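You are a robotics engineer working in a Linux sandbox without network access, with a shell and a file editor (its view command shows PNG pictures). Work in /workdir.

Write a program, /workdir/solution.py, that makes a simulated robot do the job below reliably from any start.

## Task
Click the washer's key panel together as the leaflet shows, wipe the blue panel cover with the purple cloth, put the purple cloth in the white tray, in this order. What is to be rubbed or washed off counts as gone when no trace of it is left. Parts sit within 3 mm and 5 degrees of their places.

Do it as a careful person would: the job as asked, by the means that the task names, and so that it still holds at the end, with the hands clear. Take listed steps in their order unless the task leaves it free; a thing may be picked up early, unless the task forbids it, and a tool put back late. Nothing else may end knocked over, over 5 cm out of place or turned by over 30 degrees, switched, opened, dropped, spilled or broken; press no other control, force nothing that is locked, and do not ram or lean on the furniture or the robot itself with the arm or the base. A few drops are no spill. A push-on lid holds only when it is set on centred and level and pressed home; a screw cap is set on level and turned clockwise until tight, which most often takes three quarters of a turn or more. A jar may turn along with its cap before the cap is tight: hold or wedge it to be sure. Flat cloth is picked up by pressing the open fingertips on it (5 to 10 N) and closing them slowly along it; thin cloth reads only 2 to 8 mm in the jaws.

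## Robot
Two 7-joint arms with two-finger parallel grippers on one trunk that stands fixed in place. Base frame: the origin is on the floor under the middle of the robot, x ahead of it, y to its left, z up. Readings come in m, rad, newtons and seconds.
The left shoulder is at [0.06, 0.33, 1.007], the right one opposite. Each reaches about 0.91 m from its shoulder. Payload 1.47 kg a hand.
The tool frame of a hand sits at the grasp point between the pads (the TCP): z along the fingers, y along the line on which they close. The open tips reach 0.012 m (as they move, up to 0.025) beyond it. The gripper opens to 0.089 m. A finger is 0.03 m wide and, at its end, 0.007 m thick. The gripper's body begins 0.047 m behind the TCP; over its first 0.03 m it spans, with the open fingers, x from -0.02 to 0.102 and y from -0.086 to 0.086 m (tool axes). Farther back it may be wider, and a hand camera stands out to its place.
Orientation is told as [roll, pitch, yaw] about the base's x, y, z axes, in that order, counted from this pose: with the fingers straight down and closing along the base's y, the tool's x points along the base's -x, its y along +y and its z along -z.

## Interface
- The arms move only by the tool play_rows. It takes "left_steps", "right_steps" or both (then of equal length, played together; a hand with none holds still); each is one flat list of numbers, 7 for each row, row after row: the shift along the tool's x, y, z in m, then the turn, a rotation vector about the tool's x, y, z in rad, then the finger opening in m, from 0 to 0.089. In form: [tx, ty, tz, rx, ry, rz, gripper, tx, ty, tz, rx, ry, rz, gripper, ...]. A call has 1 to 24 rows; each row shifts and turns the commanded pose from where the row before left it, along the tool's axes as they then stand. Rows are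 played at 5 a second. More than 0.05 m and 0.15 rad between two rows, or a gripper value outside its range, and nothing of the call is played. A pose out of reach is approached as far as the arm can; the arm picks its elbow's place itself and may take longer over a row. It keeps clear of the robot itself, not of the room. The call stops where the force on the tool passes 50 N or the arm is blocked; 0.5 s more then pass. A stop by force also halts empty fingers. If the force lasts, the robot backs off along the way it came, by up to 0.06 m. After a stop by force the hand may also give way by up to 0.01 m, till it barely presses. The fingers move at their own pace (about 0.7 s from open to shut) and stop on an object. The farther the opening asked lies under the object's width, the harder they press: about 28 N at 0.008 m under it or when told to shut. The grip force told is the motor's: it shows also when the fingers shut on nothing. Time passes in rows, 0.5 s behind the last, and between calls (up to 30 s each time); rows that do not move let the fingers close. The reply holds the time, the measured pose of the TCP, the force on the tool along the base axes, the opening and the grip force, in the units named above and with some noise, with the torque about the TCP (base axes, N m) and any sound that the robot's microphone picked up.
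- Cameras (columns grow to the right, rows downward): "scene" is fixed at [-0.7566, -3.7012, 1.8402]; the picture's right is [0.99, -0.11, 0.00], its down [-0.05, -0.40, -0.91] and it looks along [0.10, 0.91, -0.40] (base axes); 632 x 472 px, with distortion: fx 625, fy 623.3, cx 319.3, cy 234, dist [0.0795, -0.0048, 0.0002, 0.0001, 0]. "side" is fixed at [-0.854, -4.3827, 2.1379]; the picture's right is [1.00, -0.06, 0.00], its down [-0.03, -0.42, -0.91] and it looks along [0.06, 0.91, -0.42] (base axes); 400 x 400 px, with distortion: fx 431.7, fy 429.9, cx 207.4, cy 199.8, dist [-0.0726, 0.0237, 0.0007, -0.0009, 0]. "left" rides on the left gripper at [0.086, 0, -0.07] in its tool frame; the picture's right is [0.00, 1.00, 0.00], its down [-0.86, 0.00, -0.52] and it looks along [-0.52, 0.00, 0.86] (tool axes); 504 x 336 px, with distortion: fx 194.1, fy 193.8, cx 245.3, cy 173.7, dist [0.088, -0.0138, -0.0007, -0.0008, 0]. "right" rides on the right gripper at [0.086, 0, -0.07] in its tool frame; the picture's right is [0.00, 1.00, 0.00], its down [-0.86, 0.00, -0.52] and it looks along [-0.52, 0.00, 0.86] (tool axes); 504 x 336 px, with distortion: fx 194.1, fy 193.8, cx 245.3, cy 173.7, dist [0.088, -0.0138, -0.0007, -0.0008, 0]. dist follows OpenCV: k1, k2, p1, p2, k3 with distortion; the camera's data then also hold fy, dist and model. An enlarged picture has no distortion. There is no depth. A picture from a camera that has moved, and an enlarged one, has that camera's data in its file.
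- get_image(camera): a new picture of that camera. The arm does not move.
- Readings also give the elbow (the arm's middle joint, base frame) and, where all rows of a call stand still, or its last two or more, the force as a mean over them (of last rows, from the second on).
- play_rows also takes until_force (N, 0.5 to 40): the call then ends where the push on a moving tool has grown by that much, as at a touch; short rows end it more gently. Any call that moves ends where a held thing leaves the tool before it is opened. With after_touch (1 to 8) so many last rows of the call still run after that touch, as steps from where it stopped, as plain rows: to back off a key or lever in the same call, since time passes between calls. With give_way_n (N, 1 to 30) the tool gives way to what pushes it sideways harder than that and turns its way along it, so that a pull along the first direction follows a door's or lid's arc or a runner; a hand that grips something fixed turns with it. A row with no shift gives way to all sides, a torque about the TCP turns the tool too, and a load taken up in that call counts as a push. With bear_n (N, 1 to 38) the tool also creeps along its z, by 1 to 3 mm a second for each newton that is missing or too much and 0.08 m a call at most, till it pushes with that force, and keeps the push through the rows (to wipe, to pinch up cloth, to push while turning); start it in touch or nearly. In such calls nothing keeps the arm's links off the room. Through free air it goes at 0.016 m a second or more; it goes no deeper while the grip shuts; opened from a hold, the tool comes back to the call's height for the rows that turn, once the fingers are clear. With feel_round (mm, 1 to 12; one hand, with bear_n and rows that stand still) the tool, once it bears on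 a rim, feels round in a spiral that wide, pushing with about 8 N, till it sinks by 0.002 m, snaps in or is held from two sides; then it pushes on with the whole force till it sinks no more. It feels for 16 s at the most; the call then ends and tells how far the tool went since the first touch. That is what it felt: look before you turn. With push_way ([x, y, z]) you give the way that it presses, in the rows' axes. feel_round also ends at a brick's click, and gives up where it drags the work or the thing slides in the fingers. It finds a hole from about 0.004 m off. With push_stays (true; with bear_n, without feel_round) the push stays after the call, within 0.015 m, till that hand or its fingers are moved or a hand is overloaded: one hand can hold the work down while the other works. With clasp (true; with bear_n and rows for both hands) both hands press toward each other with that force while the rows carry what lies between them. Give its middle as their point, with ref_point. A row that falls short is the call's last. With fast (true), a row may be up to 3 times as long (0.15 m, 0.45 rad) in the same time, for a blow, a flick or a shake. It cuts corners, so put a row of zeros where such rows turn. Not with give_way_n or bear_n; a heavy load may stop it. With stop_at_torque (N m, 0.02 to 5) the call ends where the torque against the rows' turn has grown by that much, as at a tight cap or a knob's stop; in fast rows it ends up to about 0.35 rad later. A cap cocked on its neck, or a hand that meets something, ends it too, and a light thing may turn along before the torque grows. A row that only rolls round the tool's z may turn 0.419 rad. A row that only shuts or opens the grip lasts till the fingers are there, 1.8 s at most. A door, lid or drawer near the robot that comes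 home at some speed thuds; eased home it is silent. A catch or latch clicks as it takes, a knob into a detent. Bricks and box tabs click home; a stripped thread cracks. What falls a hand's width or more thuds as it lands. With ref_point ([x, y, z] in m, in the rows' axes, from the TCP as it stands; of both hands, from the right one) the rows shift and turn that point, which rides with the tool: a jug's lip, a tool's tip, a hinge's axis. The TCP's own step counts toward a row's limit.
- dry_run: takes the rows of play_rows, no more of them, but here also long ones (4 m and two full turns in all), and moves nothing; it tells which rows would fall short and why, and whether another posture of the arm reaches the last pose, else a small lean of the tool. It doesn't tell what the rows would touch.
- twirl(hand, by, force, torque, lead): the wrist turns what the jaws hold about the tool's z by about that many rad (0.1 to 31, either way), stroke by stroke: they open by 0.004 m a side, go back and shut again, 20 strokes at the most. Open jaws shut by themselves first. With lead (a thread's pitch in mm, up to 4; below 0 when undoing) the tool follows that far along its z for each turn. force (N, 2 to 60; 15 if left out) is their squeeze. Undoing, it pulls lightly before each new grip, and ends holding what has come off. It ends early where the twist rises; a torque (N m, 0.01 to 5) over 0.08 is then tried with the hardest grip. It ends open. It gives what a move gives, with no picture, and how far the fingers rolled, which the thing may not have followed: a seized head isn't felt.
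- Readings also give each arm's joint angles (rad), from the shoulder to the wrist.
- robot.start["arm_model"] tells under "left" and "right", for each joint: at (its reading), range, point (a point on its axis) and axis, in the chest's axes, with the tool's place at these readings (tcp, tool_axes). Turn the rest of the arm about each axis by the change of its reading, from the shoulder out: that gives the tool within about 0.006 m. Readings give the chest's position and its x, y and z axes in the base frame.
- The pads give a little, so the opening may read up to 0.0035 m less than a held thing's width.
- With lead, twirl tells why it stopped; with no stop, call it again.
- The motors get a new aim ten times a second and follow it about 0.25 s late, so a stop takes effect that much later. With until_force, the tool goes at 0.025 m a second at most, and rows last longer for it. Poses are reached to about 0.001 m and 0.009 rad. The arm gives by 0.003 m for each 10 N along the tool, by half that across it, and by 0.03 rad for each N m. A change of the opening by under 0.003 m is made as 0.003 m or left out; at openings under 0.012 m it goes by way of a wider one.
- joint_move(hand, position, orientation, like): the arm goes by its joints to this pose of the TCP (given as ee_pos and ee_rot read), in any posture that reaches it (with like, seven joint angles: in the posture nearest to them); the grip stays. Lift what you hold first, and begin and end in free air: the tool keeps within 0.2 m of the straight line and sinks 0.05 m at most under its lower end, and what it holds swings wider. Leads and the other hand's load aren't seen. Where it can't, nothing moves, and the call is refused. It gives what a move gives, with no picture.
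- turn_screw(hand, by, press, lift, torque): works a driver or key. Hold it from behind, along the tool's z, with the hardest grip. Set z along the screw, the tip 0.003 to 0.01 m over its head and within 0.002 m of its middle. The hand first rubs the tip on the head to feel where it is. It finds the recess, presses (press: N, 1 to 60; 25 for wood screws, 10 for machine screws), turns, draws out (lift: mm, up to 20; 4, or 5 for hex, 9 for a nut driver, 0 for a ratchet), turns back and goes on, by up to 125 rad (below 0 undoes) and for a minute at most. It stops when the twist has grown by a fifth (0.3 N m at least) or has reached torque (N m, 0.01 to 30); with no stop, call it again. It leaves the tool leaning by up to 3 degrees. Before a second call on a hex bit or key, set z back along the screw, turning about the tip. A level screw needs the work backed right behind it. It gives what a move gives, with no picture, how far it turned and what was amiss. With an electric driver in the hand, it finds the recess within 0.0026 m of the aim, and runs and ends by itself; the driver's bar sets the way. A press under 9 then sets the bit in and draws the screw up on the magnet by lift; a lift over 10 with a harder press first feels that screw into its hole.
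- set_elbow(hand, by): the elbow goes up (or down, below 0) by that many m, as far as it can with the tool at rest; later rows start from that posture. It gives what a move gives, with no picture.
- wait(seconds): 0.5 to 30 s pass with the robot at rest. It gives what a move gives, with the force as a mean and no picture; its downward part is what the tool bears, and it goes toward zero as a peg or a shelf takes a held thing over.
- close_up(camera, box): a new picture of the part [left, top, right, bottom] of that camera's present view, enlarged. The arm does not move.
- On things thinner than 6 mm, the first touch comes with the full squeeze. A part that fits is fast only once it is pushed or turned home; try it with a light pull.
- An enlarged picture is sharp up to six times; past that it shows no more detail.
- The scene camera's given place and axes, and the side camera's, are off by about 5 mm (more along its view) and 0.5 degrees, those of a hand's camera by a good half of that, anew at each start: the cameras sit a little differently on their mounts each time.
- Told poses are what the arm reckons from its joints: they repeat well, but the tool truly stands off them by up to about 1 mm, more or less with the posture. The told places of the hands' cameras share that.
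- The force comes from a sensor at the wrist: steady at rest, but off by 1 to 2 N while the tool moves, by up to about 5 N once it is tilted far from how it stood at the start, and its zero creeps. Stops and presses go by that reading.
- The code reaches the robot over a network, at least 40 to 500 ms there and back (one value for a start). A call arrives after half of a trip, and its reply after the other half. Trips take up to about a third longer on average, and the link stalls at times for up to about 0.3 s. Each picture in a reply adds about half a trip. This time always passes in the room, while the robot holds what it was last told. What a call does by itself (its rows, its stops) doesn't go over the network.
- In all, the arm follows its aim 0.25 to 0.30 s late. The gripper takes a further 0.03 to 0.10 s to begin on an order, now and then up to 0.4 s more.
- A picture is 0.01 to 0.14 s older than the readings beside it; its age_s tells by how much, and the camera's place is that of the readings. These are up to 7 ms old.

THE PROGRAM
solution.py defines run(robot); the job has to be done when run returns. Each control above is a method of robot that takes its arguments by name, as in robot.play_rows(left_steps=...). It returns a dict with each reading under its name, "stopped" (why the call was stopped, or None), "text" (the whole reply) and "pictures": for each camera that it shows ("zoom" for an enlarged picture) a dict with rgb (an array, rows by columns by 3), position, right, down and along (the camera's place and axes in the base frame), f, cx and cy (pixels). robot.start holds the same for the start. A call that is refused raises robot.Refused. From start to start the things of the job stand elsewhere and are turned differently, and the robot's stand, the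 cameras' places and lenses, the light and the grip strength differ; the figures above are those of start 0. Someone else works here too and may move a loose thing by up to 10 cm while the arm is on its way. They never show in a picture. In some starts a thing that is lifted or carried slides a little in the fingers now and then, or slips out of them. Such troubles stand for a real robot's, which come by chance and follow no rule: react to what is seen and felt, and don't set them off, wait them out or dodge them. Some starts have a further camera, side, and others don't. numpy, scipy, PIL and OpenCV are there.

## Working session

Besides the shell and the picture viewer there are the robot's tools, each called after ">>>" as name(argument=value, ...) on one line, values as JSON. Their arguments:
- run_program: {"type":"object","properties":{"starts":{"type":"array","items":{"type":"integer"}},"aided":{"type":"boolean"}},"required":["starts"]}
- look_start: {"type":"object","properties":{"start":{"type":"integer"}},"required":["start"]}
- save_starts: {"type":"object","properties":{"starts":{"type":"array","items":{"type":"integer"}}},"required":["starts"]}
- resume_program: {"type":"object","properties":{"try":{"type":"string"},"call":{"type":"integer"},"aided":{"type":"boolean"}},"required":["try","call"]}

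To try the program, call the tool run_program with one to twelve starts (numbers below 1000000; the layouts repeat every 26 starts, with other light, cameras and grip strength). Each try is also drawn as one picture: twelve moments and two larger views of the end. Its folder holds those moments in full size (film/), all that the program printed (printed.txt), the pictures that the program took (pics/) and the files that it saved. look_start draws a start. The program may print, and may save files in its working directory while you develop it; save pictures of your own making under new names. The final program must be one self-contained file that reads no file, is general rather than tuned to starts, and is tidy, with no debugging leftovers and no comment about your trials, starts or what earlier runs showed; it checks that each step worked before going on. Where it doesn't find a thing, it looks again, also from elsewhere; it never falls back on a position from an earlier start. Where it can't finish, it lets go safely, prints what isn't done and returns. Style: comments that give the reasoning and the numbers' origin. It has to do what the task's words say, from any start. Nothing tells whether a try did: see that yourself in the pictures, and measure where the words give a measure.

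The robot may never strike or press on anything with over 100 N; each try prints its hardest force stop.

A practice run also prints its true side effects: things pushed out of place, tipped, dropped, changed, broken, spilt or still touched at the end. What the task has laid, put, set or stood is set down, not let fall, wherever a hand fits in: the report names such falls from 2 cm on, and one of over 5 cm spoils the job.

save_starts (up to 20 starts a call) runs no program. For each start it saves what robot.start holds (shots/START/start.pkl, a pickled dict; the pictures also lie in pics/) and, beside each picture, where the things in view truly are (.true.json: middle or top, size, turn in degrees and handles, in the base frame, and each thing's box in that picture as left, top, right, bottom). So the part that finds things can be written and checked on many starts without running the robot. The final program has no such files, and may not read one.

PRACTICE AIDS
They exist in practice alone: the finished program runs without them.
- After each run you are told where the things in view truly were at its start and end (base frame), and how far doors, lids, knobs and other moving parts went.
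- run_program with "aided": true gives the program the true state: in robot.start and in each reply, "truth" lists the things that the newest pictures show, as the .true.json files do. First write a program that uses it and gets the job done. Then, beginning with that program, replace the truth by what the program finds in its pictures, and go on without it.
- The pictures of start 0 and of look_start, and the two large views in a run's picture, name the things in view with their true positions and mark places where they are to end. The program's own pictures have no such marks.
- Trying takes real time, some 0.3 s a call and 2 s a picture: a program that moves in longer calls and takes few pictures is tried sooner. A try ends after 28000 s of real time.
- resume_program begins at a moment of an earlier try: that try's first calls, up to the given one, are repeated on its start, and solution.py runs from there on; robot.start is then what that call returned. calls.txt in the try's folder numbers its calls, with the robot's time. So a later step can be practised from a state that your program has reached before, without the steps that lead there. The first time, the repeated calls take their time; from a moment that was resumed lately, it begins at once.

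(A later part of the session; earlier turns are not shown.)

```bash
cd /workdir && cat src/f_job.py | sed -n 1,420p
```

```text
# ------------------------------------------------------------------------------------ the job

TRIES = 15   # for each step

# Heights of the undersides when home: w of the shell, of the board, of the shell, of the cover.
BOARD_SEAT, DISPLAY_SEAT, COVER_SEAT, CAP_SEAT = 8.5, 2, 13.5, 3


def lower_into_seat(hand, grip, shapes, hover, entered, reaches=(5, 3, 1.5, 0.8)):
    """Line the held part up at the hover pose and lower it till it is `entered` mm under it.

    The fits have about 0.6 mm of play. A part that stops short stands on a rim or a pin: it is
    rubbed round till it drops in, and else lifted and lined up anew.
    """
    part = hand.part
    ends = np.array([(-0.5, 0, 0), (0.5, 0, 0)]) * part.size[0] * MM

    def sunk():
        return -hover.place_of(hand.holding().t)[2]

    for _ in range(3):
        for looks in range(4):
            find_in_hand(hand, shapes, grip, hand.look_at(part, hand.holding()), reaches)
            off = hand.holding().carry(ends) - hover.carry(ends)
            if looks == 3 or norm(off[:, :2], axis=1).max() < 0.7 * MM and abs(off[:, 2]).max() < 1.5 * MM:
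                break
            if norm(turn_of(hand.tool_for(hover).R.T @ (hover.R @ grip.R))) > 8 * DEG:
                raise Trouble(f"the {part.name} has turned in the fingers")
            hand.nudge(hand.tool_for(hover))
        hand.touch((entered + 8) * MM)
        if sunk() < entered:
            hand.wiggle(2 * MM, 0.5 * DEG)
            hand.touch((entered + 8 - sunk()) * MM)
        if sunk() >= entered:
            return hand.release(grip.release)
        hand.rise(sunk() * MM, 0.004)
    raise Trouble(f"the {part.name} does not go into its seat")


def carry(hand, *goals):
    """Lift the held part straight to the height of the first goal, and take it through them."""
    tools = [hand.tool_for(goal) for goal in goals]
    hand.move(hand.aim.shifted(UP * max(tools[0].t[2] - hand.aim.t[2], 0.012)), *tools, step=0.02)


class Room:
    """How much bare table there is round a point, from one picture."""

    def __init__(self, hand, shot, *ignored):
        self.plan = Plan(shot, hand.table + 0.01)   # half the height of what stands about
        self.clear = self.plan.room(*ignored)

    @staticmethod
    def round(hand, point, *ignored):
        hand.travel(hand.view_of(np.array([*point[:2], hand.table]), 0.3))
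        return Room(hand, hand.look()[0], *ignored)

    def at(self, points, enough):
        """Up to 1 if all points are `enough` away from anything; below 0, the share that are blocked."""
        clear = self.clear[self.plan.cells(points)]
        return min(clear.min() / enough, 1) - (clear == 0).mean()

    def under(self, pose, half_length, half_width):
        u, v = np.meshgrid(np.linspace(-1, 1, 15) * half_length, np.linspace(-1, 1, 9) * half_width)
        return self.at(pose.carry(np.column_stack([u.ravel(), v.ravel(), 0 * u.ravel()]) * MM), 0.012)

    def for_fingers(self, tool, opening):
        """Only what of the fingers comes lower than a cap's top counts."""
        points = tool.carry(np.array([(x, side * (opening / 2 + y), tip_reach(opening) - z)
                                      for x in np.linspace(-0.015, 0.015, 7) for y in (0.002, 0.007)
                                      for z in (0, 0.01, 0.02) for side in (1, -1)]))
        low = points[:, 2] < self.plan.points[0, 0, 2] + 0.012
        return self.at(points[low], 0.004) if low.any() else 1


def alongside(hand, part):
    """An attitude for shoving a part sideways: the closed fingers are thin across it."""
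    return max((way.R @ attitude(0, tilt * DEG) for way in both_ways(part.levelled()) for tilt in (30, 15, 45)),
               key=lambda R: hand.ease(Pose(R, part.at(w=40))))


def slide_clear(hand, part, pose):
    """Slide a long part 30 mm: off what it leans on, else toward the side with more room."""
    room = Room.round(hand, pose.t)
    level = pose.levelled()

    def merit(side):
        beside = level.moved(v=side * (part.size[1] / 2 + 25))
        downhill = -side * pose.R[2, 1] if pose.slant > 8 * DEG else 0
        return downhill, round(room.under(beside, part.size[0] / 2, 15), 1), -beside.t[0]

    side = max((1, -1), key=merit)
    top = pose.at(*part.top)
    edge = top - side * part.width / 2 * pose.R[:, 1]
    if edge[2] > hand.table + 0.041:   # over the shell's rim: it leans too steeply to be drawn off
        hand.shove(edge, alongside(hand, pose), side * 0.03 * level.R[:, 1])
    else:
        hand.drag(top, attitude(0, 30 * DEG), 0, side * 0.03 * pose.R[:, 1])
    hand.rise(0.02)


def lay_on_back(hand, display):
    """Push over a display that stands on its edge in the open, from the side with the digits."""
    near = -np.sign(display.R[0, 1])
    hand.travel(hand.view_of(display.at(0, near * 110), 0.17))
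    shot = hand.look_at(DISPLAY_ON_EDGE, display)[1]
    face = display.moved(0, near * 6, 14).turned([np.pi / 2, 0, 0])
    points = face.carry(grid(np.arange(-50, 51), np.arange(-14, 15), 0) * MM)
    side = near if orange(shot.colours(points)).sum() > 100 else -near   # as in on_digits
    hand.shove(display.at(0, side * 6, 28), alongside(hand, display), -side * 0.012 * display.R[:, 1])
    hand.rise(0.02)


def turn_over(hand, display):
    """Turn an upturned display end over end where it lies. Held by its far end, it is stood on
    the other one by tilting the hand, a little past upright; then, lightly held, it swivels as
    the hand sinks back."""
    lane = max(both_ways(display), key=lambda way: -hand.outward * way.R[1, 0])   # away from the shoulder

    def tool(u, w, tilt):   # by the point about which it swivels, 6 mm from the fingertips
        R = lane.R @ attitude(0, tilt * DEG)
        return Pose(R, lane.at(u, 0, w) - R[:, 2] * (tip_reach(DISPLAY.width) - 0.006))

    hand.travel(hand.lifted(TURNING_GRIP.tool(lane), 0.09), TURNING_GRIP.opening)
    hand.take(lane, TURNING_GRIP)
    hand.move(tool(40, 103, -15), tool(35, 103, 84), step=0.02)
    if not hand.touch(0.025, 2):
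        raise Trouble("the display's end does not meet the table")
    hand.jaws(DISPLAY.width - 2 * MM)   # about 7 N
    # Its end is 90 mm from the grip; 5 mm less keep it pressed on the table. The hand rights
    # itself on the way, which keeps the forearm up.
    hand.play(hand.rows(*(tool(49 - 85 * np.sin(a * DEG), 85 * np.cos(a * DEG) + a / 12, min(84, 112 - a))
                          for a in range(10, 86, 15)), step=0.008, rest=0))
    hand.release(TURNING_GRIP.opening)
    hand.rise(0.02)


def rests_in(pose, seat, proud, angle):
    """Whether a part is in its seat, at most so many mm too high and degrees askew."""
    u, v, w = seat.place_of(pose.t)
    return np.hypot(u, v) < 2.5 and -3 < w < proud and pose.near(seat, 1, angle * DEG)


class Job:
    def __init__(self, robot):
        self.robot = robot
        self.left, self.right = Hand(robot, "left"), Hand(robot, "right")
        self.left.other, self.right.other = self.right, self.left
        self.shell = self.board = self.display = self.cover = self.tray = None   # as last seen
        self.missed = None   # where the fingers have just failed to take a part
        self.mishaps = 0     # in the present step

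    def insist(self, step, *args):
        """Do a step. Each one begins by looking, so after a mishap it can simply start over."""
        for self.mishaps in range(TRIES):
            try:
                return step(*args)
            except (Trouble, self.robot.Refused) as trouble:
                print(f"  {trouble}")
                for hand in (self.left, self.right):
                    hand.withdraw()
        raise Trouble(f"{TRIES} tries have failed")

    def prepare(self):
        for hand in (self.left, self.right):
            hand.face_forward()
        for hand in (self.left, self.right):
            self.cover = self.insist(calibrate, hand, self.cover)

    def just_missed(self, pose):
        return bool(self.missed) and pose.near(self.missed, 0.016, 60 * DEG)

    def pick_up(self, hand, lying, grip, blocked=False):
        """Take a long part. If the fingers cannot get round it where it lies, slide it clear."""
        pose = max((lying, lying.levelled()), key=lambda way: min(hand.spare_reach(grip.tool(way)), 0))
        tool = grip.tool(pose)
        if grip.part.top and (blocked or hand.spare_reach(tool) < -3 * MM or self.just_missed(tool)):
            self.missed = None
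            slide_clear(hand, grip.part, lying)
            raise Trouble(f"the {grip.part.name} had to be slid clear first")
        self.missed = tool
        hand.take(pose, grip)
        self.missed = None

    def measure_shell(self):
        """The shell has a millimetre of play in its jig, so it is measured anew for each part."""
        hand, stance = self.left, from_above(self.left, SHELL, 0.18)
        if not self.shell:
            self.shell = find(hand, SHELL, stance).levelled()
            return
        hand.travel(stance(self.shell))
        fit = Fit(SHELL.shapes, self.shell, hand.look_at(SHELL, self.shell), LEVEL, (3, 1.5, 0.8))
        if fit.sure:   # else a part lies on it
            self.shell = fit.pose.levelled()

    # ---- the board

    def fit_board(self):
        hand = self.left
        self.measure_shell()
        seat = self.shell.moved(w=BOARD_SEAT)
        board = find(hand, BOARD, BOARD_GRIP.stance)
        if not rests_in(board, seat, 2.5, 1.5):
            self.pick_up(hand, board, BOARD_GRIP)
            hover = self.shell.moved(w=28)   # 4 mm over the rim
            carry(hand, hover.moved(w=5), hover)
            lower_into_seat(hand, BOARD_GRIP, BOARD_BUT_RELAY, hover, 15)   # on the pins it has sunk 7
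            board = find(hand, BOARD, BOARD_GRIP.stance, seat)
            if not rests_in(board, seat, 2.5, 1.5):
                raise Trouble("the board does not lie down on its pins")
        self.board = board.levelled()

    # ---- the display

    def by_header(self, display):
        """Whether it lies on the header's half of the jig, where only the left hand can work."""
        u, v, _ = self.shell.place_of(display.t)
        return u < 0 and abs(v) < 50

    def left_reach(self, display):
        return min(map(self.left.spare_reach, (DISPLAY_GRIP.stance(display), DISPLAY_GRIP.tool(display.levelled()))))

    def look_for_display(self):
        """It lies on the right at first. After a fall it may be anywhere, and any side up."""
        for part, hand in product((DISPLAY, DISPLAY_UPSIDE_DOWN, DISPLAY_ON_EDGE), (self.right, self.left)):
            try:
                self.display = find(hand, part, from_above(hand, part, 0.17), self.display)
                return part
            except Trouble as trouble:
                print(f"  {trouble}")
        raise Trouble("neither hand finds the display")

    def move_display(self, hand, part, room):
        """Carry the display to a bare spot, as near as may be to where the left hand wants it.

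        Far out, the hand has to tilt and point away from the shoulder. It may then come down
        askew, with the jaws wider: closing, they turn the light display straight. If a cap
        stands right beside it, it is taken off its middle.
        """
        ways = []
        for heading, tilt, (skew, u) in product((180, 0), (0, 10, 20, 32, 45), (
                (0, 0), (0, -32), (0, 32), (-15, 0), (15, 0), (-30, 0), (30, 0), (-42, 0), (42, 0))):
            pose = self.display.turned(UP * skew * DEG)
            grip = Grip(part, heading, tilt, (u - 6 * np.cos(heading * DEG), 0, part.size[2] - 10),
                        part.size[1] + 17 + abs(skew))
            tool = grip.tool(pose)
            merit = (min(hand.spare_reach(tool), 0.008), min(room.for_fingers(tool, grip.opening), 0.5),
                     -abs(skew) - abs(tilt - 8) / 2 - abs(u) / 4)
            ways.append((merit, pose, grip))
        (_, finger_room, _), pose, grip = max(ways, key=lambda way: way[0])
        room = Room.round(hand, self.shell.at(100, -140), part, self.display)

        def merit(spot):
            free = room.under(spot, 55, 32)
            # One that is not face up is the right hand's work: the left elbow would meet the wall.
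            reach = (self.left_reach(spot) if part is DISPLAY else
                     self.right.spare_reach(TURNING_GRIP.tool(Pose.flat(*spot.t, 90 * DEG))))
            return (min(hand.spare_reach(grip.tool(spot)), 0.012), min(free, 0),
                    100 * min(reach, 0.015) + free - 2 * norm(spot.t - self.shell.t) - abs(spot.yaw - self.shell.yaw))

        spot = max((Pose.flat(x, y, hand.table, self.shell.yaw + swing * DEG) for x in np.arange(0.55, 0.73, 0.01)
                    for y in np.arange(-0.3, 0.2, 0.02) for swing in (0, -12, 12, 25, 180)), key=merit)
        hand.travel(hand.lifted(grip.tool(pose), 0.09), grip.opening)
        self.pick_up(hand, pose, grip, blocked=finger_room < 0)
        # Toward the robot first, then along the shell: just over the caps, or over the shell if need be.
        height = 30 if self.shell.place_of(pose.t)[0] > 250 else 45
        corner = Pose.flat(min(spot.t[0], self.shell.at(v=-90)[0]), pose.t[1], hand.table, pose.yaw)
        carry(hand, corner.moved(w=height), spot.moved(w=30), spot.moved(w=10))
        hand.set_down(grip.release)
        self.display = spot

    def hand_over_display(self):
        """Only the left hand reaches the header: lay the display where that hand can take it."""
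        for _ in range(5):   # from far out, or after a fall, it takes several moves
            part = self.look_for_display()
            hand = self.left if self.display.t[1] > 0 else self.right
            room = Room.round(hand, self.display.t, part, self.display)
            free = room.for_fingers(DISPLAY_GRIP.tool(self.display), DISPLAY_GRIP.opening) > 0
            if part is DISPLAY and (self.by_header(self.display) or free and self.left_reach(self.display) > 0):
                return
            self.move_display(hand, part, room)
            if part is DISPLAY_ON_EDGE:
                lay_on_back(self.right, self.display)
            elif part is DISPLAY_UPSIDE_DOWN:
                turn_over(self.right, self.display)
            elif self.left_reach(self.display) > 0:
                return
        raise Trouble("the display does not come to lie within the left hand's reach")

    def measure_header(self):
        """Where the display belongs. The board has some play, so it is measured round its header."""
        hand = self.left
        hand.travel(DISPLAY_GRIP.stance(self.board.moved(HEADER - 30, 0, 8)))
        shots = hand.look(self.board.carry(rectangle(HEADER, 0, 130, 60, 8)))
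        board = Fit(BOARD.shapes, self.board, shots, LEVEL, (3, 1.5, 0.8))
        if board.sure:   # else the display lies on it
            self.board = board.pose.levelled()
        return self.board.moved(HEADER, 0, DISPLAY_SEAT)

    def see_display(self):
        guess, self.display = self.display, None   # if this hand does not find it, the other looks next
        self.display = find(self.left, DISPLAY, DISPLAY_GRIP.stance, guess)
        return self.display

    def fit_display(self):
        hand = self.left
        if not (self.display and self.by_header(self.display)):
            self.hand_over_display()
        seat = self.measure_header()
        u, v, w = seat.place_of(self.see_display().at(w=12))
        if abs(u) > 60 or abs(v) > 18 or w > 24 or abs(wrap(self.display.yaw - seat.yaw)) > 20 * DEG:
            self.pick_up(hand, self.display, DISPLAY_GRIP)
            hover, self.display = seat.moved(w=17), seat   # 3 mm over the shell's rim
            carry(hand, hover.moved(w=5), hover)
            lower_into_seat(hand, DISPLAY_GRIP, DIGITS, hover, 12.8)   # 11 on the header, 14 to 15 over it
            hand.rise(0.0065, 0.002)
            hand.jaws(DISPLAY_GRIP.opening)   # just over the rim, in case it still clings to the pads
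            self.see_display()
        top, R = seat.at(*DISPLAY.top), seat.R @ DISPLAY_GRIP.R
        if not (rests_in(self.display, seat, 4, 4) and hand.press_home(top, R, (8, 14, 18, 22, 26))):   # up to 22 N
            # In the shell there is no room for the fingers beside it. Draw it across the header
            # till that drops into its socket; 2 mm more make up for the arm's give.
            way = (seat.t - self.display.t) * [1, 1, 0]
            hand.drag(self.display.at(*DISPLAY.top), seat.R @ attitude(90 * DEG, 30 * DEG), 0.05,
                      way + 2 * MM * unit(way), wrap(seat.yaw - self.display.yaw))
            hand.wiggle(2 * MM, DEG)
            hand.rise(0.02)
            raise Trouble("the display lay beside its header and had to be slid on")
        if not rests_in(self.see_display(), seat, 3, 4):
            raise Trouble("the display is not seen on its header")

    # ---- the cover

    def fit_cover(self):
        hand = self.left
        self.measure_shell()
        seat = self.shell.moved(w=COVER_SEAT)
        self.cover = find(hand, COVER, COVER_GRIP.stance, self.cover)
        if not rests_in(self.cover, seat, 5, 1.5):
            self.pick_up(hand, self.cover, COVER_GRIP)
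            hover = self.shell.moved(w=29)   # the display stands about level with the rim, at 24
            carry(hand, hover.moved(w=5), hover)
            self.cover = seat
            lower_into_seat(hand, COVER_GRIP, COVER.shapes, hover, 10)
        top, R = seat.at(*COVER.top), seat.R @ COVER_GRIP.R
        if not hand.press_home(top, R, (8, 15, 19, 23, 27, 31)):   # takes up to 24 N
            raise Trouble("the cover does not snap on")
        self.cover = find(hand, COVER, COVER_GRIP.stance, seat)
        if not rests_in(self.cover, seat, 2.5, 1):
            raise Trouble("the cover does not sit on the shell")

    # ---- the caps

    def measure_cover(self, shots, hole):
        """Fit the cover by its outline and the holes that are still empty."""
        shapes = COVER.shapes[:1] + COVER.shapes[1 + hole:]
        fit = Fit(shapes, self.cover, shots, (3, 3, 1, 0.2, 0.2, 0.3), (4, 2, 1.2, 0.8))
        if fit.share < 0.5:
            raise Trouble("the cover is not seen on the shell")
        self.cover = fit.pose.levelled()

    def caps_in_holes(self, hole):
        """For each hole, whether a cap of the right colour stands in it; and the wide picture.
        Round a cap's top the colour scores 0.8 or more, in an empty hole 0.2 or less."""
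        hand = self.right
        hand.travel(hand.view_of(self.cover.at(90, 0, 14), 0.2))
        shots = hand.look_at(COVER, self.cover)
        self.measure_cover(shots, hole)
        rings = [self.cover.carry(circle(u, 0, 15, CAP_SEAT + 19))[None] for u in KEYS]
        return [part.colour(shots[1].colours(ring)).mean() > 0.6 for part, ring in zip(CAPS, rings)], shots[0]

    def cap_leads(self, hole, overview):
        """Places where a loose cap may be. After a mishap it may have fallen on or near the panel."""
        hand, part, top = self.right, CAPS[hole], self.cover.at(w=14)[2]
        if self.mishaps:
            for lead in sight(part, overview, top, 8):
                u, v, _ = self.cover.place_of(lead.t)
                if -10 < u < 190 and abs(v) < 30 and all(np.hypot(u - key, v) > 13 for key in KEYS[:hole]):
                    yield lead
        for shot in chain([overview] if self.mishaps else [], survey(hand)):
            for lead in sight(part, shot, hand.table, 10):
                ray = lead.at(w=part.face) - shot.pose.t
                u, v, _ = self.cover.place_of(shot.pose.t + ray * (top + 0.008 - shot.pose.t[2]) / ray[2])
                if (abs(u) > 190 or abs(v) > 28) and lead.t[0] < 0.9:   # not the panel, nor the leaflet
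                    yield lead

    def move_cap(self, cap, room):
        """One move toward a cap that stands upright in the open.

        A cap that lies is first laid across the robot's view. There the hand, facing left, can
        tilt from -18 to 60 degrees without the wrist flipping, and so rolls it by nearly a quarter
        turn; let go, it settles the rest of the way. One that is upside down is rolled twice.
        """
        hand, middle, dome = self.right, cap.at(w=10), cap.R[:, 2]
        lying = abs(dome[2]) < 0.7
        axis = np.arctan2(dome[1], dome[0]) / DEG if lying else 0
        ways = []
        for swing in range(0, 360, 90 if lying else 30):
            heading = wrap((axis + swing) * DEG) / DEG
            last = 0 if lying and swing % 180 else 90   # taken by its ends, it is laid down facing ahead
            tilts = [(15, 15), (35, 35)]
            if last == 90 and abs(heading - 90) < 35 and abs(self.cover.place_of(middle)[1]) > 125:
                tilts += [(-18, 60), (60, -18)]
            for first, second in tilts:
                # The lowest edge goes to the table, and the pads reach 4 mm past the cap's middle.
                grip = Grip(CAP, 0, first, ((4 - 10 * np.cos(first * DEG)) / np.sin(first * DEG), 0, 0), 32)
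                pose = Pose.flat(*middle - 0.01 * UP, heading * DEG)
                roll = np.array([0, first - second, 0]) * DEG
                gain = (turn(roll) @ pose.R.T @ dome - dome)[2]
                merit = (min(hand.spare_reach(grip.tool(pose)), 0), min(room.for_fingers(grip.tool(pose), 0.032), 0.4),
                         round(gain, 1), min(hand.wrist_bend(grip.tool(pose)), 0.25), last, -abs(heading - 45))
                ways.append((merit, pose, grip, last, roll))
        ways.sort(key=lambda way: way[0], reverse=True)
        _, pose, grip, last, roll = ways[1 if self.just_missed(cap) else 0]
        room = Room.round(hand, self.cover.at(70, -170))
        spot = max((Pose.flat(*self.cover.at(u, v)[:2], hand.table, last * DEG)
                    for v in (-165, -180, -150, -195) for u in (70, 50, 90, 30, 110, 10)),
                   key=lambda spot: room.under(spot, 30, 30)).turned(roll, CAP_MIDDLE)
```

```bash
cd /workdir && cat src/f_job.py | sed -n 420,610p
```

```text
                   key=lambda spot: room.under(spot, 30, 30)).turned(roll, CAP_MIDDLE)
        hand.travel(hand.lifted(grip.tool(pose), 0.09), grip.opening)
        self.missed = cap
        hand.take(pose, grip)
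        self.missed = None
        high = spot.shifted(0.055 * UP)   # over the panel
        carry(hand, high, spot.shifted(0.01 * UP))
        hand.set_down(grip.opening)
        return Pose.flat(*spot.at(w=10)[:2], hand.table)

    def take_cap(self, hole, overview):
        hand, part = self.right, CAPS[hole]
        for lead in self.cap_leads(hole, overview):
            for _ in range(5):
                found = measure_cap(hand, part, lead)
                if not found:
                    break
                cap, shot = found
                room = Room(hand, shot, CAP, cap.moved(w=10))

                def merit(way):
                    tool = CAP_GRIP.tool(way)
                    return (min(hand.spare_reach(tool), 0), room.for_fingers(tool, CAP_GRIP.opening),
                            min(hand.wrist_bend(tool), 0.25), -abs(way.yaw))

                way = max((Pose.flat(*cap.t, heading * DEG) for heading in range(-105, 91, 15)), key=merit)
                if cap.slant < 10 * DEG and min(merit(way)[:2]) >= 0 and not self.just_missed(cap):
                    self.missed = cap
                    hand.take(way, CAP_GRIP)
                    self.missed = None
                    return
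                print(f"  the {part.name} has to be set upright in the open first")
                lead = self.move_cap(cap, room)
        raise Trouble(f"no loose {part.name} is to be found")

    def insert_cap(self, hole):
        hand, u = self.right, KEYS[hole]
        # Straight in from the front, 8 mm over the cover, so it passes no fitted cap.
        carry(hand, Pose.flat(*self.cover.at(u, -85, 22)), Pose.flat(*self.cover.at(u, 0, 23)))
        shots = hand.look_at(CAP, hand.holding(), self.cover.carry(rectangle(u + 15, 0, 140, 70, 14)))
        self.measure_cover(shots[::2], hole)
        find_in_hand(hand, CAP.shapes, CAP_GRIP, shots[1:2], (2, 1.2, 0.6))
        hover = Pose.flat(*self.cover.at(u, 0, 17))
        hand.move(hand.tool_for(hover), step=0.006)

        def sunk():
            return hover.t[2] - hand.holding().t[2]

        # The fingertips are 1 mm over the cover after 10.5 mm; on the hole's rim it stops after 3.
        if hand.touch(10.5 * MM, step=0.0015) and sunk() < 6 * MM:
            hand.wiggle(2.5 * MM)
            hand.touch(10.5 * MM - sunk(), step=0.0015)
        if sunk() < 6 * MM:
            raise Trouble("the cap does not go into its hole")
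        hand.release(CAP_GRIP.release)
        hand.rise(0.022, 0.006)

    def fit_cap(self, hole):
        filled, overview = self.caps_in_holes(hole)
        if not filled[hole]:
            self.take_cap(hole, overview)
            self.insert_cap(hole)
        top = self.cover.at(KEYS[hole], 0, CAP_SEAT + 19)
        if not self.right.press_home(top, CAP_GRIP.R, (5, 9, 13, 17, 21, 25)):   # takes 8 to 12 N
            raise Trouble(f"the {CAPS[hole].name} does not snap")

    def check_caps(self):
        if not all(self.caps_in_holes(len(KEYS))[0]):
            raise Trouble("not all caps are seen in their holes")

    # ---- the cloth

    def find_tray(self):
        """Look from well in front of it, so that the hanging cloth hides none of it."""
        hand = self.left
        tray = find(hand, TRAY, lambda pose: hand.view_of(pose.t - (0.16, 0.04, 0), 0.3, 0, 41), self.tray)
        self.tray = Pose.flat(*tray.at(w=TRAY.face)[:2], hand.table, wrap(2 * tray.yaw) / 2)

    def in_tray(self, points):
        """How far (mm) points lie within the tray's outline."""
        return (np.array(TRAY.size[:2]) / 2 - np.abs(self.tray.place_of(points)[:, :2])).min(1)

    def take_cloth(self):
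        """Pinch the cloth up near its middle, with both fingertips well on it and on one level:
        after a fall it may lie across the panel, or across the tray's wall (18 mm with its slope)."""
        hand = self.left
        self.find_tray()
        plan, depth = find_cloth(hand)
        middle = plan.points[depth > 0].mean(0)

        def merit(way):
            place, tilt = way
            tips = place.carry(grid((-15, 15), (-35, 0, 35), 0).reshape(-1, 3) * MM)
            u, v, _ = self.cover.place_of(tips).T
            on_cover, off_jig = (abs(v) < 26) & (abs(u + 97) < 90), (abs(v) > 55) | (abs(u) > 220)
            inside, on_cloth = self.in_tray(tips), np.minimum(depth[plan.cells(tips)], 0.025)
            return (min(hand.spare_reach(fingers_at(place.t, attitude(place.yaw, tilt), 0)), 0.01),
                    (on_cover.all() or off_jig.all()) and (inside.min() > 18 or inside.max() < -6),
                    not self.just_missed(place),
                    on_cloth.min() + on_cloth.mean() - 0.4 * norm(place.t - middle) - 0.01 * tilt)

        place, tilt = max(((Pose.flat(*middle + (x, y, 0), heading * DEG), tilt * DEG)
                           for x in np.arange(-4, 5) * 0.015 for y in np.arange(-4, 5) * 0.015
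                           for heading in range(-90, 76, 15) for tilt in (0, 15, 30, 45)), key=merit)
        hand.travel(fingers_at(place.t + 0.05 * UP, attitude(place.yaw, tilt), 0.06), 0.06)
        self.missed = place
        hand.pinch()
        self.missed = None

    def smudges(self):
        """Look at the window past the hanging cloth, and tell where (u, v) it is not clean."""
        hand = self.left
        body = Shape("blue", rectangle(0, 0, 381, 57, 0), rectangle(0, 0, 381, 57, 14))
        for u, v in ((HEADER, -120), (HEADER, -150), (HEADER - 90, 0)):
            hand.travel(hand.view_of(self.cover.at(u, v, 14), 0.21, self.cover.yaw / DEG, 26))
            shots = hand.look(self.cover.carry(rectangle(HEADER, 0, 190, 70, 14)))
            fit = Fit([body], self.cover, shots, (2, 2, 1, 0.2, 0.2, 0.3), (3, 1.5, 0.8))
            found = smudges_on(fit.pose, shots[1])
            if found is not None:
                return found
        raise Trouble("the cover's window is hidden")

    def wipe(self):
        """Rub along the window's end of the cover. The cloth cleans a band of over 30 mm in two
        or three strokes; three lanes of four strokes leave a good margin for faint traces."""
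        hand = self.left
        if not hand.part:
            self.take_cloth()
        R = attitude(self.cover.yaw + 25 * DEG, 25 * DEG)   # along the cover as nearly as the arm reaches

        def over(u, v, w):
            return fingers_at(self.cover.at(u, v, w), R, hand.gap)

        for newtons in (6, 8, 10, 10):
            hand.move(over(HEADER, 0, 110), over(HEADER, 0, 40), step=0.02)
            zero = hand.force
            if not hand.touch(0.03):
                raise Trouble("the cloth does not meet the cover")
            hand.play(hand.still(2))
            for v in (0, 0, 13, 13, -11, -11):
                hand.bear(newtons, np.r_[hand.force[:2], zero[2]])   # anew, as the cloth flattens
                stroke = [Pose(R, [*over(u, v, 0).t[:2], hand.aim.t[2]]) for u in (-170, -40, HEADER)]
                hand.play(hand.rows(*stroke, step=0.015))
            hand.rise(0.1, 0.02)
            if not len(self.smudges()):
                return
        print("Not done: something light still shows on the cover after four rounds of wiping.")

    def stow_cloth(self):
        """Let the cloth's ends touch down in the tray, and lay the rest over toward the middle."""
        hand = self.left
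        if not hand.part:
            self.take_cloth()
        self.find_tray()
        ways = [[fingers_at(self.tray.at(u, v + aside, w), attitude(0, tilt * DEG), hand.gap)
                 for v, w in ((28, 135), (28, 90), (-22, 35), (-22, 4))]
                for aside in (0, -12) for u in (-5, -25, -45) for tilt in (30, 40, 50)]
        way = max(ways, key=lambda way: min(0.005, *map(hand.spare_reach, way)))
        hand.move(*way[:3], step=0.015)
        if not hand.touch(0.04, 2):
            raise Trouble("the cloth does not meet the tray's floor")
        hand.release(0.045)
        hand.rise(0.08)
        plan, depth = find_cloth(hand, self.tray.t)
        fit = Fit(TRAY.shapes, self.tray, [plan.shot], LEVEL)
        self.tray = fit.pose
        if not fit.sure or self.in_tray(plan.points[depth > 0]).min() < 0:
            raise Trouble("the cloth is not all in the tray")
        hand.park()


def run(robot):
    job = Job(robot)
    steps = [("the board on its pins", job.fit_board), ("the display on its header", job.fit_display),
             ("the cover on the shell", job.fit_cover)]
    steps += [(f"the {cap.name} in hole {hole + 1}", job.fit_cap, hole) for hole, cap in enumerate(CAPS)]
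    steps += [("the check of the caps", job.check_caps), ("the cover wiped", job.wipe),
              ("the cloth in the tray", job.stow_cloth)]
    try:
        job.prepare()
        while steps:
            job.insist(*steps[0][1:])
            print("Done:", steps.pop(0)[0])
    except (Trouble, robot.Refused) as trouble:
        print(f"Giving up: {trouble}. Not done: {', '.join(step[0] for step in steps)}.")
```

```bash
cd /workdir && cat src/d_hand.py
```

```text
# ---------------------------------------------------------------------------------- the hands

class Grip:
    """How a hand takes a part: the tool's attitude in the part's frame, the point (u, v, w) for
    the fingers' lowest edge, and the opening (mm) on the way down and for letting go."""

    def __init__(self, part, heading, tilt, point, opening, release=None):
        self.part, self.R, self.point = part, attitude(heading * DEG, tilt * DEG), np.array(point, float)
        self.opening, self.release = opening * MM, (release or opening) * MM

    def tool(self, pose):
        return pose @ fingers_at(self.point * MM, self.R, self.part.width)

    def stance(self, pose):
        """60 mm higher and a little back, the camera sees the part past the fingers. The arm
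        stands nearly as it will for the grip, so its errors are the same for both."""
        tool = self.tool(pose.levelled())
        return tool.shifted(0.06 * UP - 0.025 * unit(tool.R[:, 0] * [1, 1, 0]))


# The board is thin and fits the shell closely, so it is carried by its relay.
BOARD_GRIP = Grip(BOARD, 90, 15, (RELAY, -12.5, 3.6), 30)
# The fingertips go 5 mm into the shell with the display: 28 + 2 * 7 of its 44 mm. Opened by more
# than 1 mm in there, they wedge and lift the shell.
DISPLAY_GRIP = Grip(DISPLAY, 0, 20, (-5, 0, 7), 45, release=28.6)
# By one end and tilted backward, so that the hand can swing the display through 99 degrees.
TURNING_GRIP = Grip(DISPLAY, 0, -15, (51, 0, 0.5), 45)
# Tilted along the cover, the left hand reaches the shell and its camera sees the holes.
COVER_GRIP = Grip(COVER, 0, 30, (-35, 0, 2), 75)
# 24 degrees bring the first hole within the right hand's reach. Next to a fitted cap there are
# 10 mm for a finger.
CAP_GRIP = Grip(CAP, 0, 24, (-4, 0, 8.5), 32, release=22.5)


class Hand:
    """One arm with its gripper, its wrist sensor and its camera."""

    def __init__(self, robot, side):
        self.robot, self.side = robot, side
        self.outward = 1 if side == "left" else -1
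        self.shoulder = np.array(robot.start["chest position"]) + [0.06, 0.33 * self.outward, 0]
        self.mount, self.tint = Pose(), np.zeros(3)
        self.table = 0.74       # a usual table's height, for the first look; then measured
        self.part = None        # what the hand holds ...
        self.held = Pose()      # ... how that sits in the tool's frame ...
        self.origin = Pose()    # ... and the tool's pose when it took it
        self.snaps = 0
        self.other, self.parked = None, False
        self.read(robot.start)
        self.aim, self.opening = self.pose, WIDE_OPEN

    def read(self, reply):
        turned = Rotation.from_euler("xyz", reply[self.side + "_ee_rot"]).as_matrix()
        self.pose = Pose(turned @ np.diag([-1.0, 1.0, -1.0]), reply[self.side + "_ee_pos"])
        self.gap = reply[self.side + "_finger_gap"]
        self.force = np.array(reply[self.side + "_wrist_force"])
        self.joints, self.elbow = reply[self.side + "_joint angles"], reply[self.side + "_elbow"]
        self.stopped = reply["stopped"] or ("out of reach" if "out of reach" in reply["text"] else None)
        self.snaps += any("snap" in line for line in reply["text"].split("\n") if line.startswith("heard"))

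    # ---- moving

    def wrist(self, tool):
        """The wrist as seen from the shoulder. By the arm's model it is 0.247 m behind the TCP
        and 0.076 m off the tool's axis, on the shoulder's side."""
        fingers = tool.R[:, 2]
        line = tool.t - 0.247 * fingers - self.shoulder
        return line - 0.076 * unit(line - fingers * (line @ fingers))

    def spare_reach(self, tool):
        """How far the arm (0.297 + 0.351 m) is from being stretched out, or the hand from the wall;
        below 0, do not go there. The last joint turns about 135 degrees either way from ahead."""
        if abs(angles_of(tool.R)[0]) > 132 * DEG:
            return -1.0
        return min(0.645 - norm(self.wrist(tool)), side_room(tool))

    def wrist_bend(self, tool):
        """The angle between forearm and fingers with the elbow up; it counts against the pose
        once the fingers rise above the forearm's line. Near 0 the wrist may flip over."""
        wrist = self.wrist(tool)
        at_wrist = np.arccos(min((0.351 ** 2 + wrist @ wrist - 0.297 ** 2) / (2 * 0.351 * norm(wrist)), 1))
        dip = at_wrist + 12.7 * DEG - np.arcsin(unit(wrist)[2])   # the forearm is cranked by 12.7 degrees
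        out = unit(wrist * [1, 1, 0])
        above, aside = tool.R[:, 2] @ (np.sin(dip) * out + np.cos(dip) * UP), tool.R[:, 2] @ np.cross(UP, out)
        return np.hypot(above, aside) - 2 * max(above, 0)

    def ease(self, tool):
        """Ranks poses: first by reach, then by the wrist's bend; easy ones rank alike."""
        return min(self.spare_reach(tool), 0.005), min(self.wrist_bend(tool), 0.3)

    def view_of(self, point, distance, heading=0, tilt=31):
        """A pose from which the camera looks at a point, as near that tilt as the arm likes."""
        views = [camera_over(point, distance, heading * DEG, other * DEG)
                 for other in sorted(range(-9, 52, 5), key=lambda other: abs(other - tilt))]
        return max(views, key=self.ease)

    def rows(self, *poses, step=0.045, rest=3):
        """Rows from the present aim through some poses, halting at each so no corner is cut."""
        rows, last = [], self.aim
        for goal in poses:
            start, change = last, angles_of(goal.R) - angles_of(last.R)
            count = int(np.ceil(max(norm(goal.t - start.t) / step, np.abs(change).sum() / 0.14) - 1e-6))
            for share in np.arange(1, count + 1) / max(count, 1):
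                pose = blend(start, goal, share)
                if side_room(pose) < min(side_room(last), -0.01):
                    raise Trouble("the left hand would come too near the wall")
                rows.append([*last.R.T @ (pose.t - last.t), *turn_of(last.R.T @ pose.R), self.opening])
                last = pose
            rows += self.still(1 if count and rest else 0)
        return rows + self.still(max(rest - 1, 0))

    def still(self, count):
        return [[0, 0, 0, 0, 0, 0, self.opening]] * count

    def send(self, rows, **options):
        self.parked = False
        for first in range(0, len(rows), 24):
            batch = np.array(rows[first:first + 24], float)
            self.read(self.robot.play_rows(**{self.side + "_steps": batch.ravel().tolist()}, **options))
            for row in batch:
                self.aim = self.aim @ Pose(turn(row[3:6]), row[:3])
            if self.stopped:
                self.aim = self.pose   # a stop also sets the robot's aim to where the hand is
                break

    def play(self, rows, **options):
        """Play rows; False if they were stopped. Raises Trouble when what was held is gone."""
        self.send(rows, **options)
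        if self.part and not self.holds(self.part):
            name, self.part = self.part.name, None
            raise Trouble(f"the {name} slipped out of the fingers")
        if self.stopped == "out of reach":
            raise Trouble(f"the {self.side} arm cannot reach that far")
        return not self.stopped

    def move(self, *poses, step=0.045):
        """Move through free air, and make sure of having arrived."""
        if not self.play(self.rows(*poses, step=step)):
            if "left the tool" not in self.stopped or not self.play(self.rows(poses[-1], step=step)):
                raise Trouble(f"the {self.side} arm was stopped: {self.stopped}")
        miss = self.pose.t - self.aim.t
        if norm(miss) > 6 * MM:
            self.aim = self.pose
            raise Trouble(f"the {self.side} arm cannot get where it should")
        # Readings are rounded and the joints stick a little: trust aim and reading by halves.
        self.aim = Pose(turn(turn_of(self.pose.R @ self.aim.R.T) / 2) @ self.aim.R, self.aim.t + miss / 2)

    def nudge(self, goal):
        """Steps under 1 mm or 0.4 degrees are lost in the joints' friction: go by a detour."""
        self.move(goal.turned(np.array([1, 1, 2]) * DEG).shifted(6 * MM * UP), goal)

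    def rise(self, height, step=0.015):
        self.move(self.aim.shifted(height * UP), step=step)

    def lifted(self, pose, height):
        """A pose raised to at least this height over the table, and drawn in if the arm is too short."""
        pose = pose.shifted(UP * max(0, self.table + height - pose.t[2]))
        wrist = self.wrist(pose)
        return pose.shifted(-unit(wrist * [1, 1, 0]) * max(norm(wrist) - 0.642, 0))

    def travel(self, goal, opening=WIDE_OPEN):
        """Go over all that stands on the table, with the other arm out of the way. The finished
        panel is 48 mm high, and the tips are up to 30 mm under the TCP."""
        if not self.other.parked:
            self.other.park()
        if self.aim.t[2] < self.table + 0.085:
            self.move(self.lifted(self.aim, 0.09), step=0.02)
        if abs(self.joints[2]) > 1.1 or abs(self.joints[4]) > 2 or abs(self.elbow[1]) > 0.44:
            self.park()
        if not self.part:
            self.opening = opening
        # A wide turn may take tilted fingers through the forearm's line. The arm avoids that by
        # swinging its elbow out, as far as the wall; so such a turn is made with the fingers down.
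        ends = self.aim, self.lifted(goal, 0.09)
        headings, detour = [angles_of(end.R)[0] for end in ends], []
        if np.ptp(headings) > 45 * DEG and min(self.wrist_bend(blend(*ends, i / 6)) for i in range(1, 6)) < 0.3:
            detour = [self.lifted(Pose(attitude(heading, 8 * DEG), end.t), 0.09)
                      for heading, end in zip(headings, ends)]
        self.move(*detour, ends[1], goal)

    def park(self):
        """Get out of the way, and into a plain posture: with many moves the elbow drifts sideways,
        till the shoulder or the wrist flips over and comes near the end of its range."""
        if self.aim.t[2] < self.table + 0.15:   # a joint move may sink by 0.05 m
            self.send(self.rows(self.lifted(self.aim, 0.09), self.lifted(self.aim, 0.16), step=0.03))
        self.read(self.robot.joint_move(hand=self.side, position=[0.52, 0.35 * self.outward, self.table + 0.22],
                                        orientation=[0, 0, np.pi], like=[0, 0.1, 0, 2, 0, 1.1, 0]))
        self.aim, self.parked = self.pose, not self.stopped
        if self.stopped:
            raise Trouble(f"the {self.side} arm was stopped: {self.stopped}")

    def face_forward(self):
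        """Roll the hand so that its camera is on the far side, the way its last joint allows."""
        model = self.robot.start["arm_model"][self.side]
        sense = np.sign(np.dot(model["axis"][6], model["tool_axes"][2]))
        heading = angles_of(self.pose.R)[0]
        roll = min((heading, heading - np.copysign(2 * np.pi, heading)), key=lambda a: abs(self.joints[6] + sense * a))
        self.play([[0, 0, 0, 0, 0, roll / 10, self.opening]] * 10 + self.still(2))

    # ---- feeling

    def touch(self, depth, newtons=3, step=0.002, way=-UP):
        """Advance until something pushes back; True if it did."""
        for _ in range(2):
            goal = self.aim.shifted(way * depth)
            if self.play(self.rows(goal, step=step, rest=0), until_force=newtons):
                return False
            if "left the tool" not in self.stopped:
                break
            depth = (goal.t - self.pose.t) @ way
        return True

    def give(self):
        """How the arm yields to a force at the tool (m/N), as measured by pressing on the table.

        It is soft this far out, and a push from below also bends it outward.
        """
        out = (self.pose.t - self.shoulder) * [1, 1, 0]
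        softness, out = (norm(out) / 0.72) ** 1.3 * MM, unit(out)
        axes = np.array([out, np.cross(UP, out), UP])
        return softness * axes.T @ np.array([[0.6, 0, 0.33], [0, 0.7, 0], [0.33, 0, 0.97]]) @ axes

    def bear(self, newtons, zero):
        """Change the aim so that the hand presses straight down with this force."""
        missing = UP * newtons - (self.force - zero)
        self.play(self.rows(self.aim.shifted(-self.give() @ missing), step=0.003))

    def feel_for(self, top, R, spread=0.0):
        """Set the fingertips lightly on a place. Returns what the sensor reads in free air."""
        self.travel(fingers_at(top + 0.011 * UP, R, spread), spread)
        self.play(self.still(1))
        zero = self.force
        if not self.touch(0.022, 2, 0.001):
            raise Trouble("the fingertips find nothing where the part was seen")
        self.play(self.still(3))
        return zero

    def press_home(self, top, R, levels):
        """Press a part with the closed fingertips, harder step by step, till it snaps; True if it did.

        `top` is where its top belongs. If it was that low from the first touch on, and bears the
        whole force in silence, it had snapped before.
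        """
        before, zero = self.snaps, self.feel_for(top, R)
        height = self.pose.t[2]
        for newtons in levels:
            # The catches take within 2 mm: far more means that something else is yielding.
            if self.snaps > before or height - self.pose.t[2] > 4 * MM:
                break
            self.bear(newtons, zero)
        self.bear(1, zero)
        off = np.array([height, self.pose.t[2]]) - fingers_at(top, R, 0).t[2]
        self.rise(0.015)
        return self.snaps > before or abs(off).max() < 3.5 * MM

    def drag(self, top, R, spread, way, twist=0.0):
        """Draw a part along by its top: the pads grip better than what it lies on. The push of
        4 N is renewed every 8 mm, as the part may sink off what it leans on."""
        zero = self.feel_for(top, R, spread)
        count = int(norm(way) / 0.008) + 1
        for _ in range(count):
            self.bear(4, np.r_[self.force[:2], zero[2]])
            goal = Pose(turn(UP * twist / count) @ self.aim.R, self.aim.t + way / count)
            self.play(self.rows(goal, step=0.002), until_force=12)

    def shove(self, edge, R, way):
        """Push a part by an upper edge with the side of the closed fingers. They come down 10 mm
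        clear of it, till they are 8 mm under it or just over what lies behind."""
        run_up = 0.017 * unit(way)
        self.travel(fingers_at(edge - run_up + 0.012 * UP, R, 0), 0)
        if self.touch(0.02, 2):
            self.rise(0.002)
        self.play(self.rows(self.aim.shifted(run_up + way), step=0.004), until_force=8)

    def wiggle(self, radius, twist=0.0):
        """Rub the held part round in a widening spiral with 3 N, so that it drops into its seat."""
        centre = self.aim.shifted(-self.give() @ UP * 3)
        rows, last = [], self.aim
        for a in np.linspace(0, 5 * np.pi, 21):
            share = a / (5 * np.pi)
            pose = Pose(turn(UP * twist * share * np.sin(1.6 * a)) @ centre.R,
                        centre.t + radius * share * np.array([np.cos(a), np.sin(a), 0]))
            rows.append([*last.R.T @ (pose.t - last.t), *turn_of(last.R.T @ pose.R), self.opening])
            last = pose
        if self.play(rows + self.still(2)):
            self.play(self.rows(self.pose))   # aim at where it has come to rest: that ends the push

    # ---- holding

    def jaws(self, opening):
        self.opening = opening
        self.play(self.still(4))

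    def holds(self, part):
        if part is CLOTH:
            return 1.5 * MM < self.gap < 18 * MM
        return abs(self.gap - part.width) < 3 * MM

    def take(self, pose, grip):
        """Come down round a part, feeling for anything in the way, and close on it."""
        part, tool, up = grip.part, grip.tool(pose), pose.R[:, 2]
        self.opening = grip.opening
        self.move(tool.shifted(0.024 * up))
        if self.touch(0.024, 4, 0.004, -up):
            tips = self.pose.t - fingers_at(np.zeros(3), self.pose.R, self.gap).t
            if pose.place_of(tips)[2] > part.size[2] - 3:
                raise Trouble(f"the fingers met something on the way to the {part.name}")
        self.play(self.still(2))
        self.held, self.origin = self.pose.inverse() @ pose, self.pose
        self.jaws(0)
        if not self.holds(part):
            self.jaws(grip.opening)
            raise Trouble(f"the jaws did not close on the {part.name}")
        self.part = part

    def pinch(self):
        """Press the open fingertips on the cloth with 7 N, close them slowly, and lift it."""
        self.play(self.still(2))
        zero = self.force
        if not self.touch(0.075, 3, 0.003):
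            raise Trouble("the fingers do not meet the cloth")
        self.origin = self.pose
        self.play(self.still(6), bear_n=7)
        closing = [[0, 0, 0, 0, 0, 0, gap] for gap in np.linspace(self.opening, 0, 21)[1:]]
        self.opening = 0
        self.play(closing + self.still(3), bear_n=7)
        if not self.holds(CLOTH):
            self.jaws(self.gap + 0.02)
        self.play(self.rows(self.aim.shifted(0.03 * UP), step=0.008, rest=5))
        self.aim = self.pose   # the press has moved the robot's aim; in free air the hand shows it
        if not self.holds(CLOTH):
            raise Trouble("the fingers did not get hold of the cloth")
        self.part = CLOTH
        if zero[2] - self.force[2] > 1:   # the cloth weighs next to nothing, the tray 1.6 N
            self.set_down(self.gap + 0.02)
            raise Trouble("the fingers had caught something under the cloth")
        self.rise(0.115, 0.02)

    def holding(self):
        return self.pose @ self.held

    def tool_for(self, goal):
        """The tool pose that brings the held part to a pose."""
        return goal @ self.held.inverse()

    def release(self, opening):
        self.part = None
        self.jaws(opening)

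    def set_down(self, opening):
        """Lower what is held just over the table till it rests, and let it go."""
        if not self.touch(0.03, 2):
            raise Trouble(f"the {self.part.name} does not meet the table")
        self.release(opening)

    def withdraw(self):
        """After a mishap: put what is still held back where it was, and get clear."""
        try:
            if self.part:
                top = max(self.aim.t[2], self.origin.t[2]) + 0.02 - self.table
                self.move(self.lifted(self.aim, top), self.lifted(self.origin, top), step=0.02)
                self.move(self.origin.shifted(0.02 * UP), step=0.02)
                self.touch(0.025, step=0.003)
        except Trouble as trouble:
            print(f"  {trouble}")
        if self.part:
            self.release(self.gap + (0.035 if self.part is CLOTH else 0.01))
        if self.aim.t[2] < self.table + 0.085:
            self.send(self.rows(self.lifted(self.aim, 0.09), step=0.01))

    # ---- looking

    def look(self, *regions):
        """A wide picture, and an enlarged one of each region (points in the base frame)."""
        picture = self.robot.get_image(camera=self.side)["pictures"][self.side]
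        shots = [Shot(picture, self.gap, self.mount, self.tint)]
        size = np.array(shots[0].rgb.shape[1::-1])
        for region in regions:
            pixels = np.clip(shots[0].project(region), 0, size)
            half = np.maximum(np.ptp(pixels, axis=0) / 2, size / 12)   # sharp up to six times
            middle = np.clip((pixels.min(0) + pixels.max(0)) / 2, half, size - half)
            box = [int(value) for value in (*middle - half, *middle + half)]
            picture = self.robot.close_up(camera=self.side, box=box)["pictures"]["zoom"]
            shots.append(Shot(picture, self.gap, self.mount, self.tint))
        return shots

    def look_at(self, part, pose, *more):
        return self.look(*(pose.carry(detail) for detail in part.details), *more)
```

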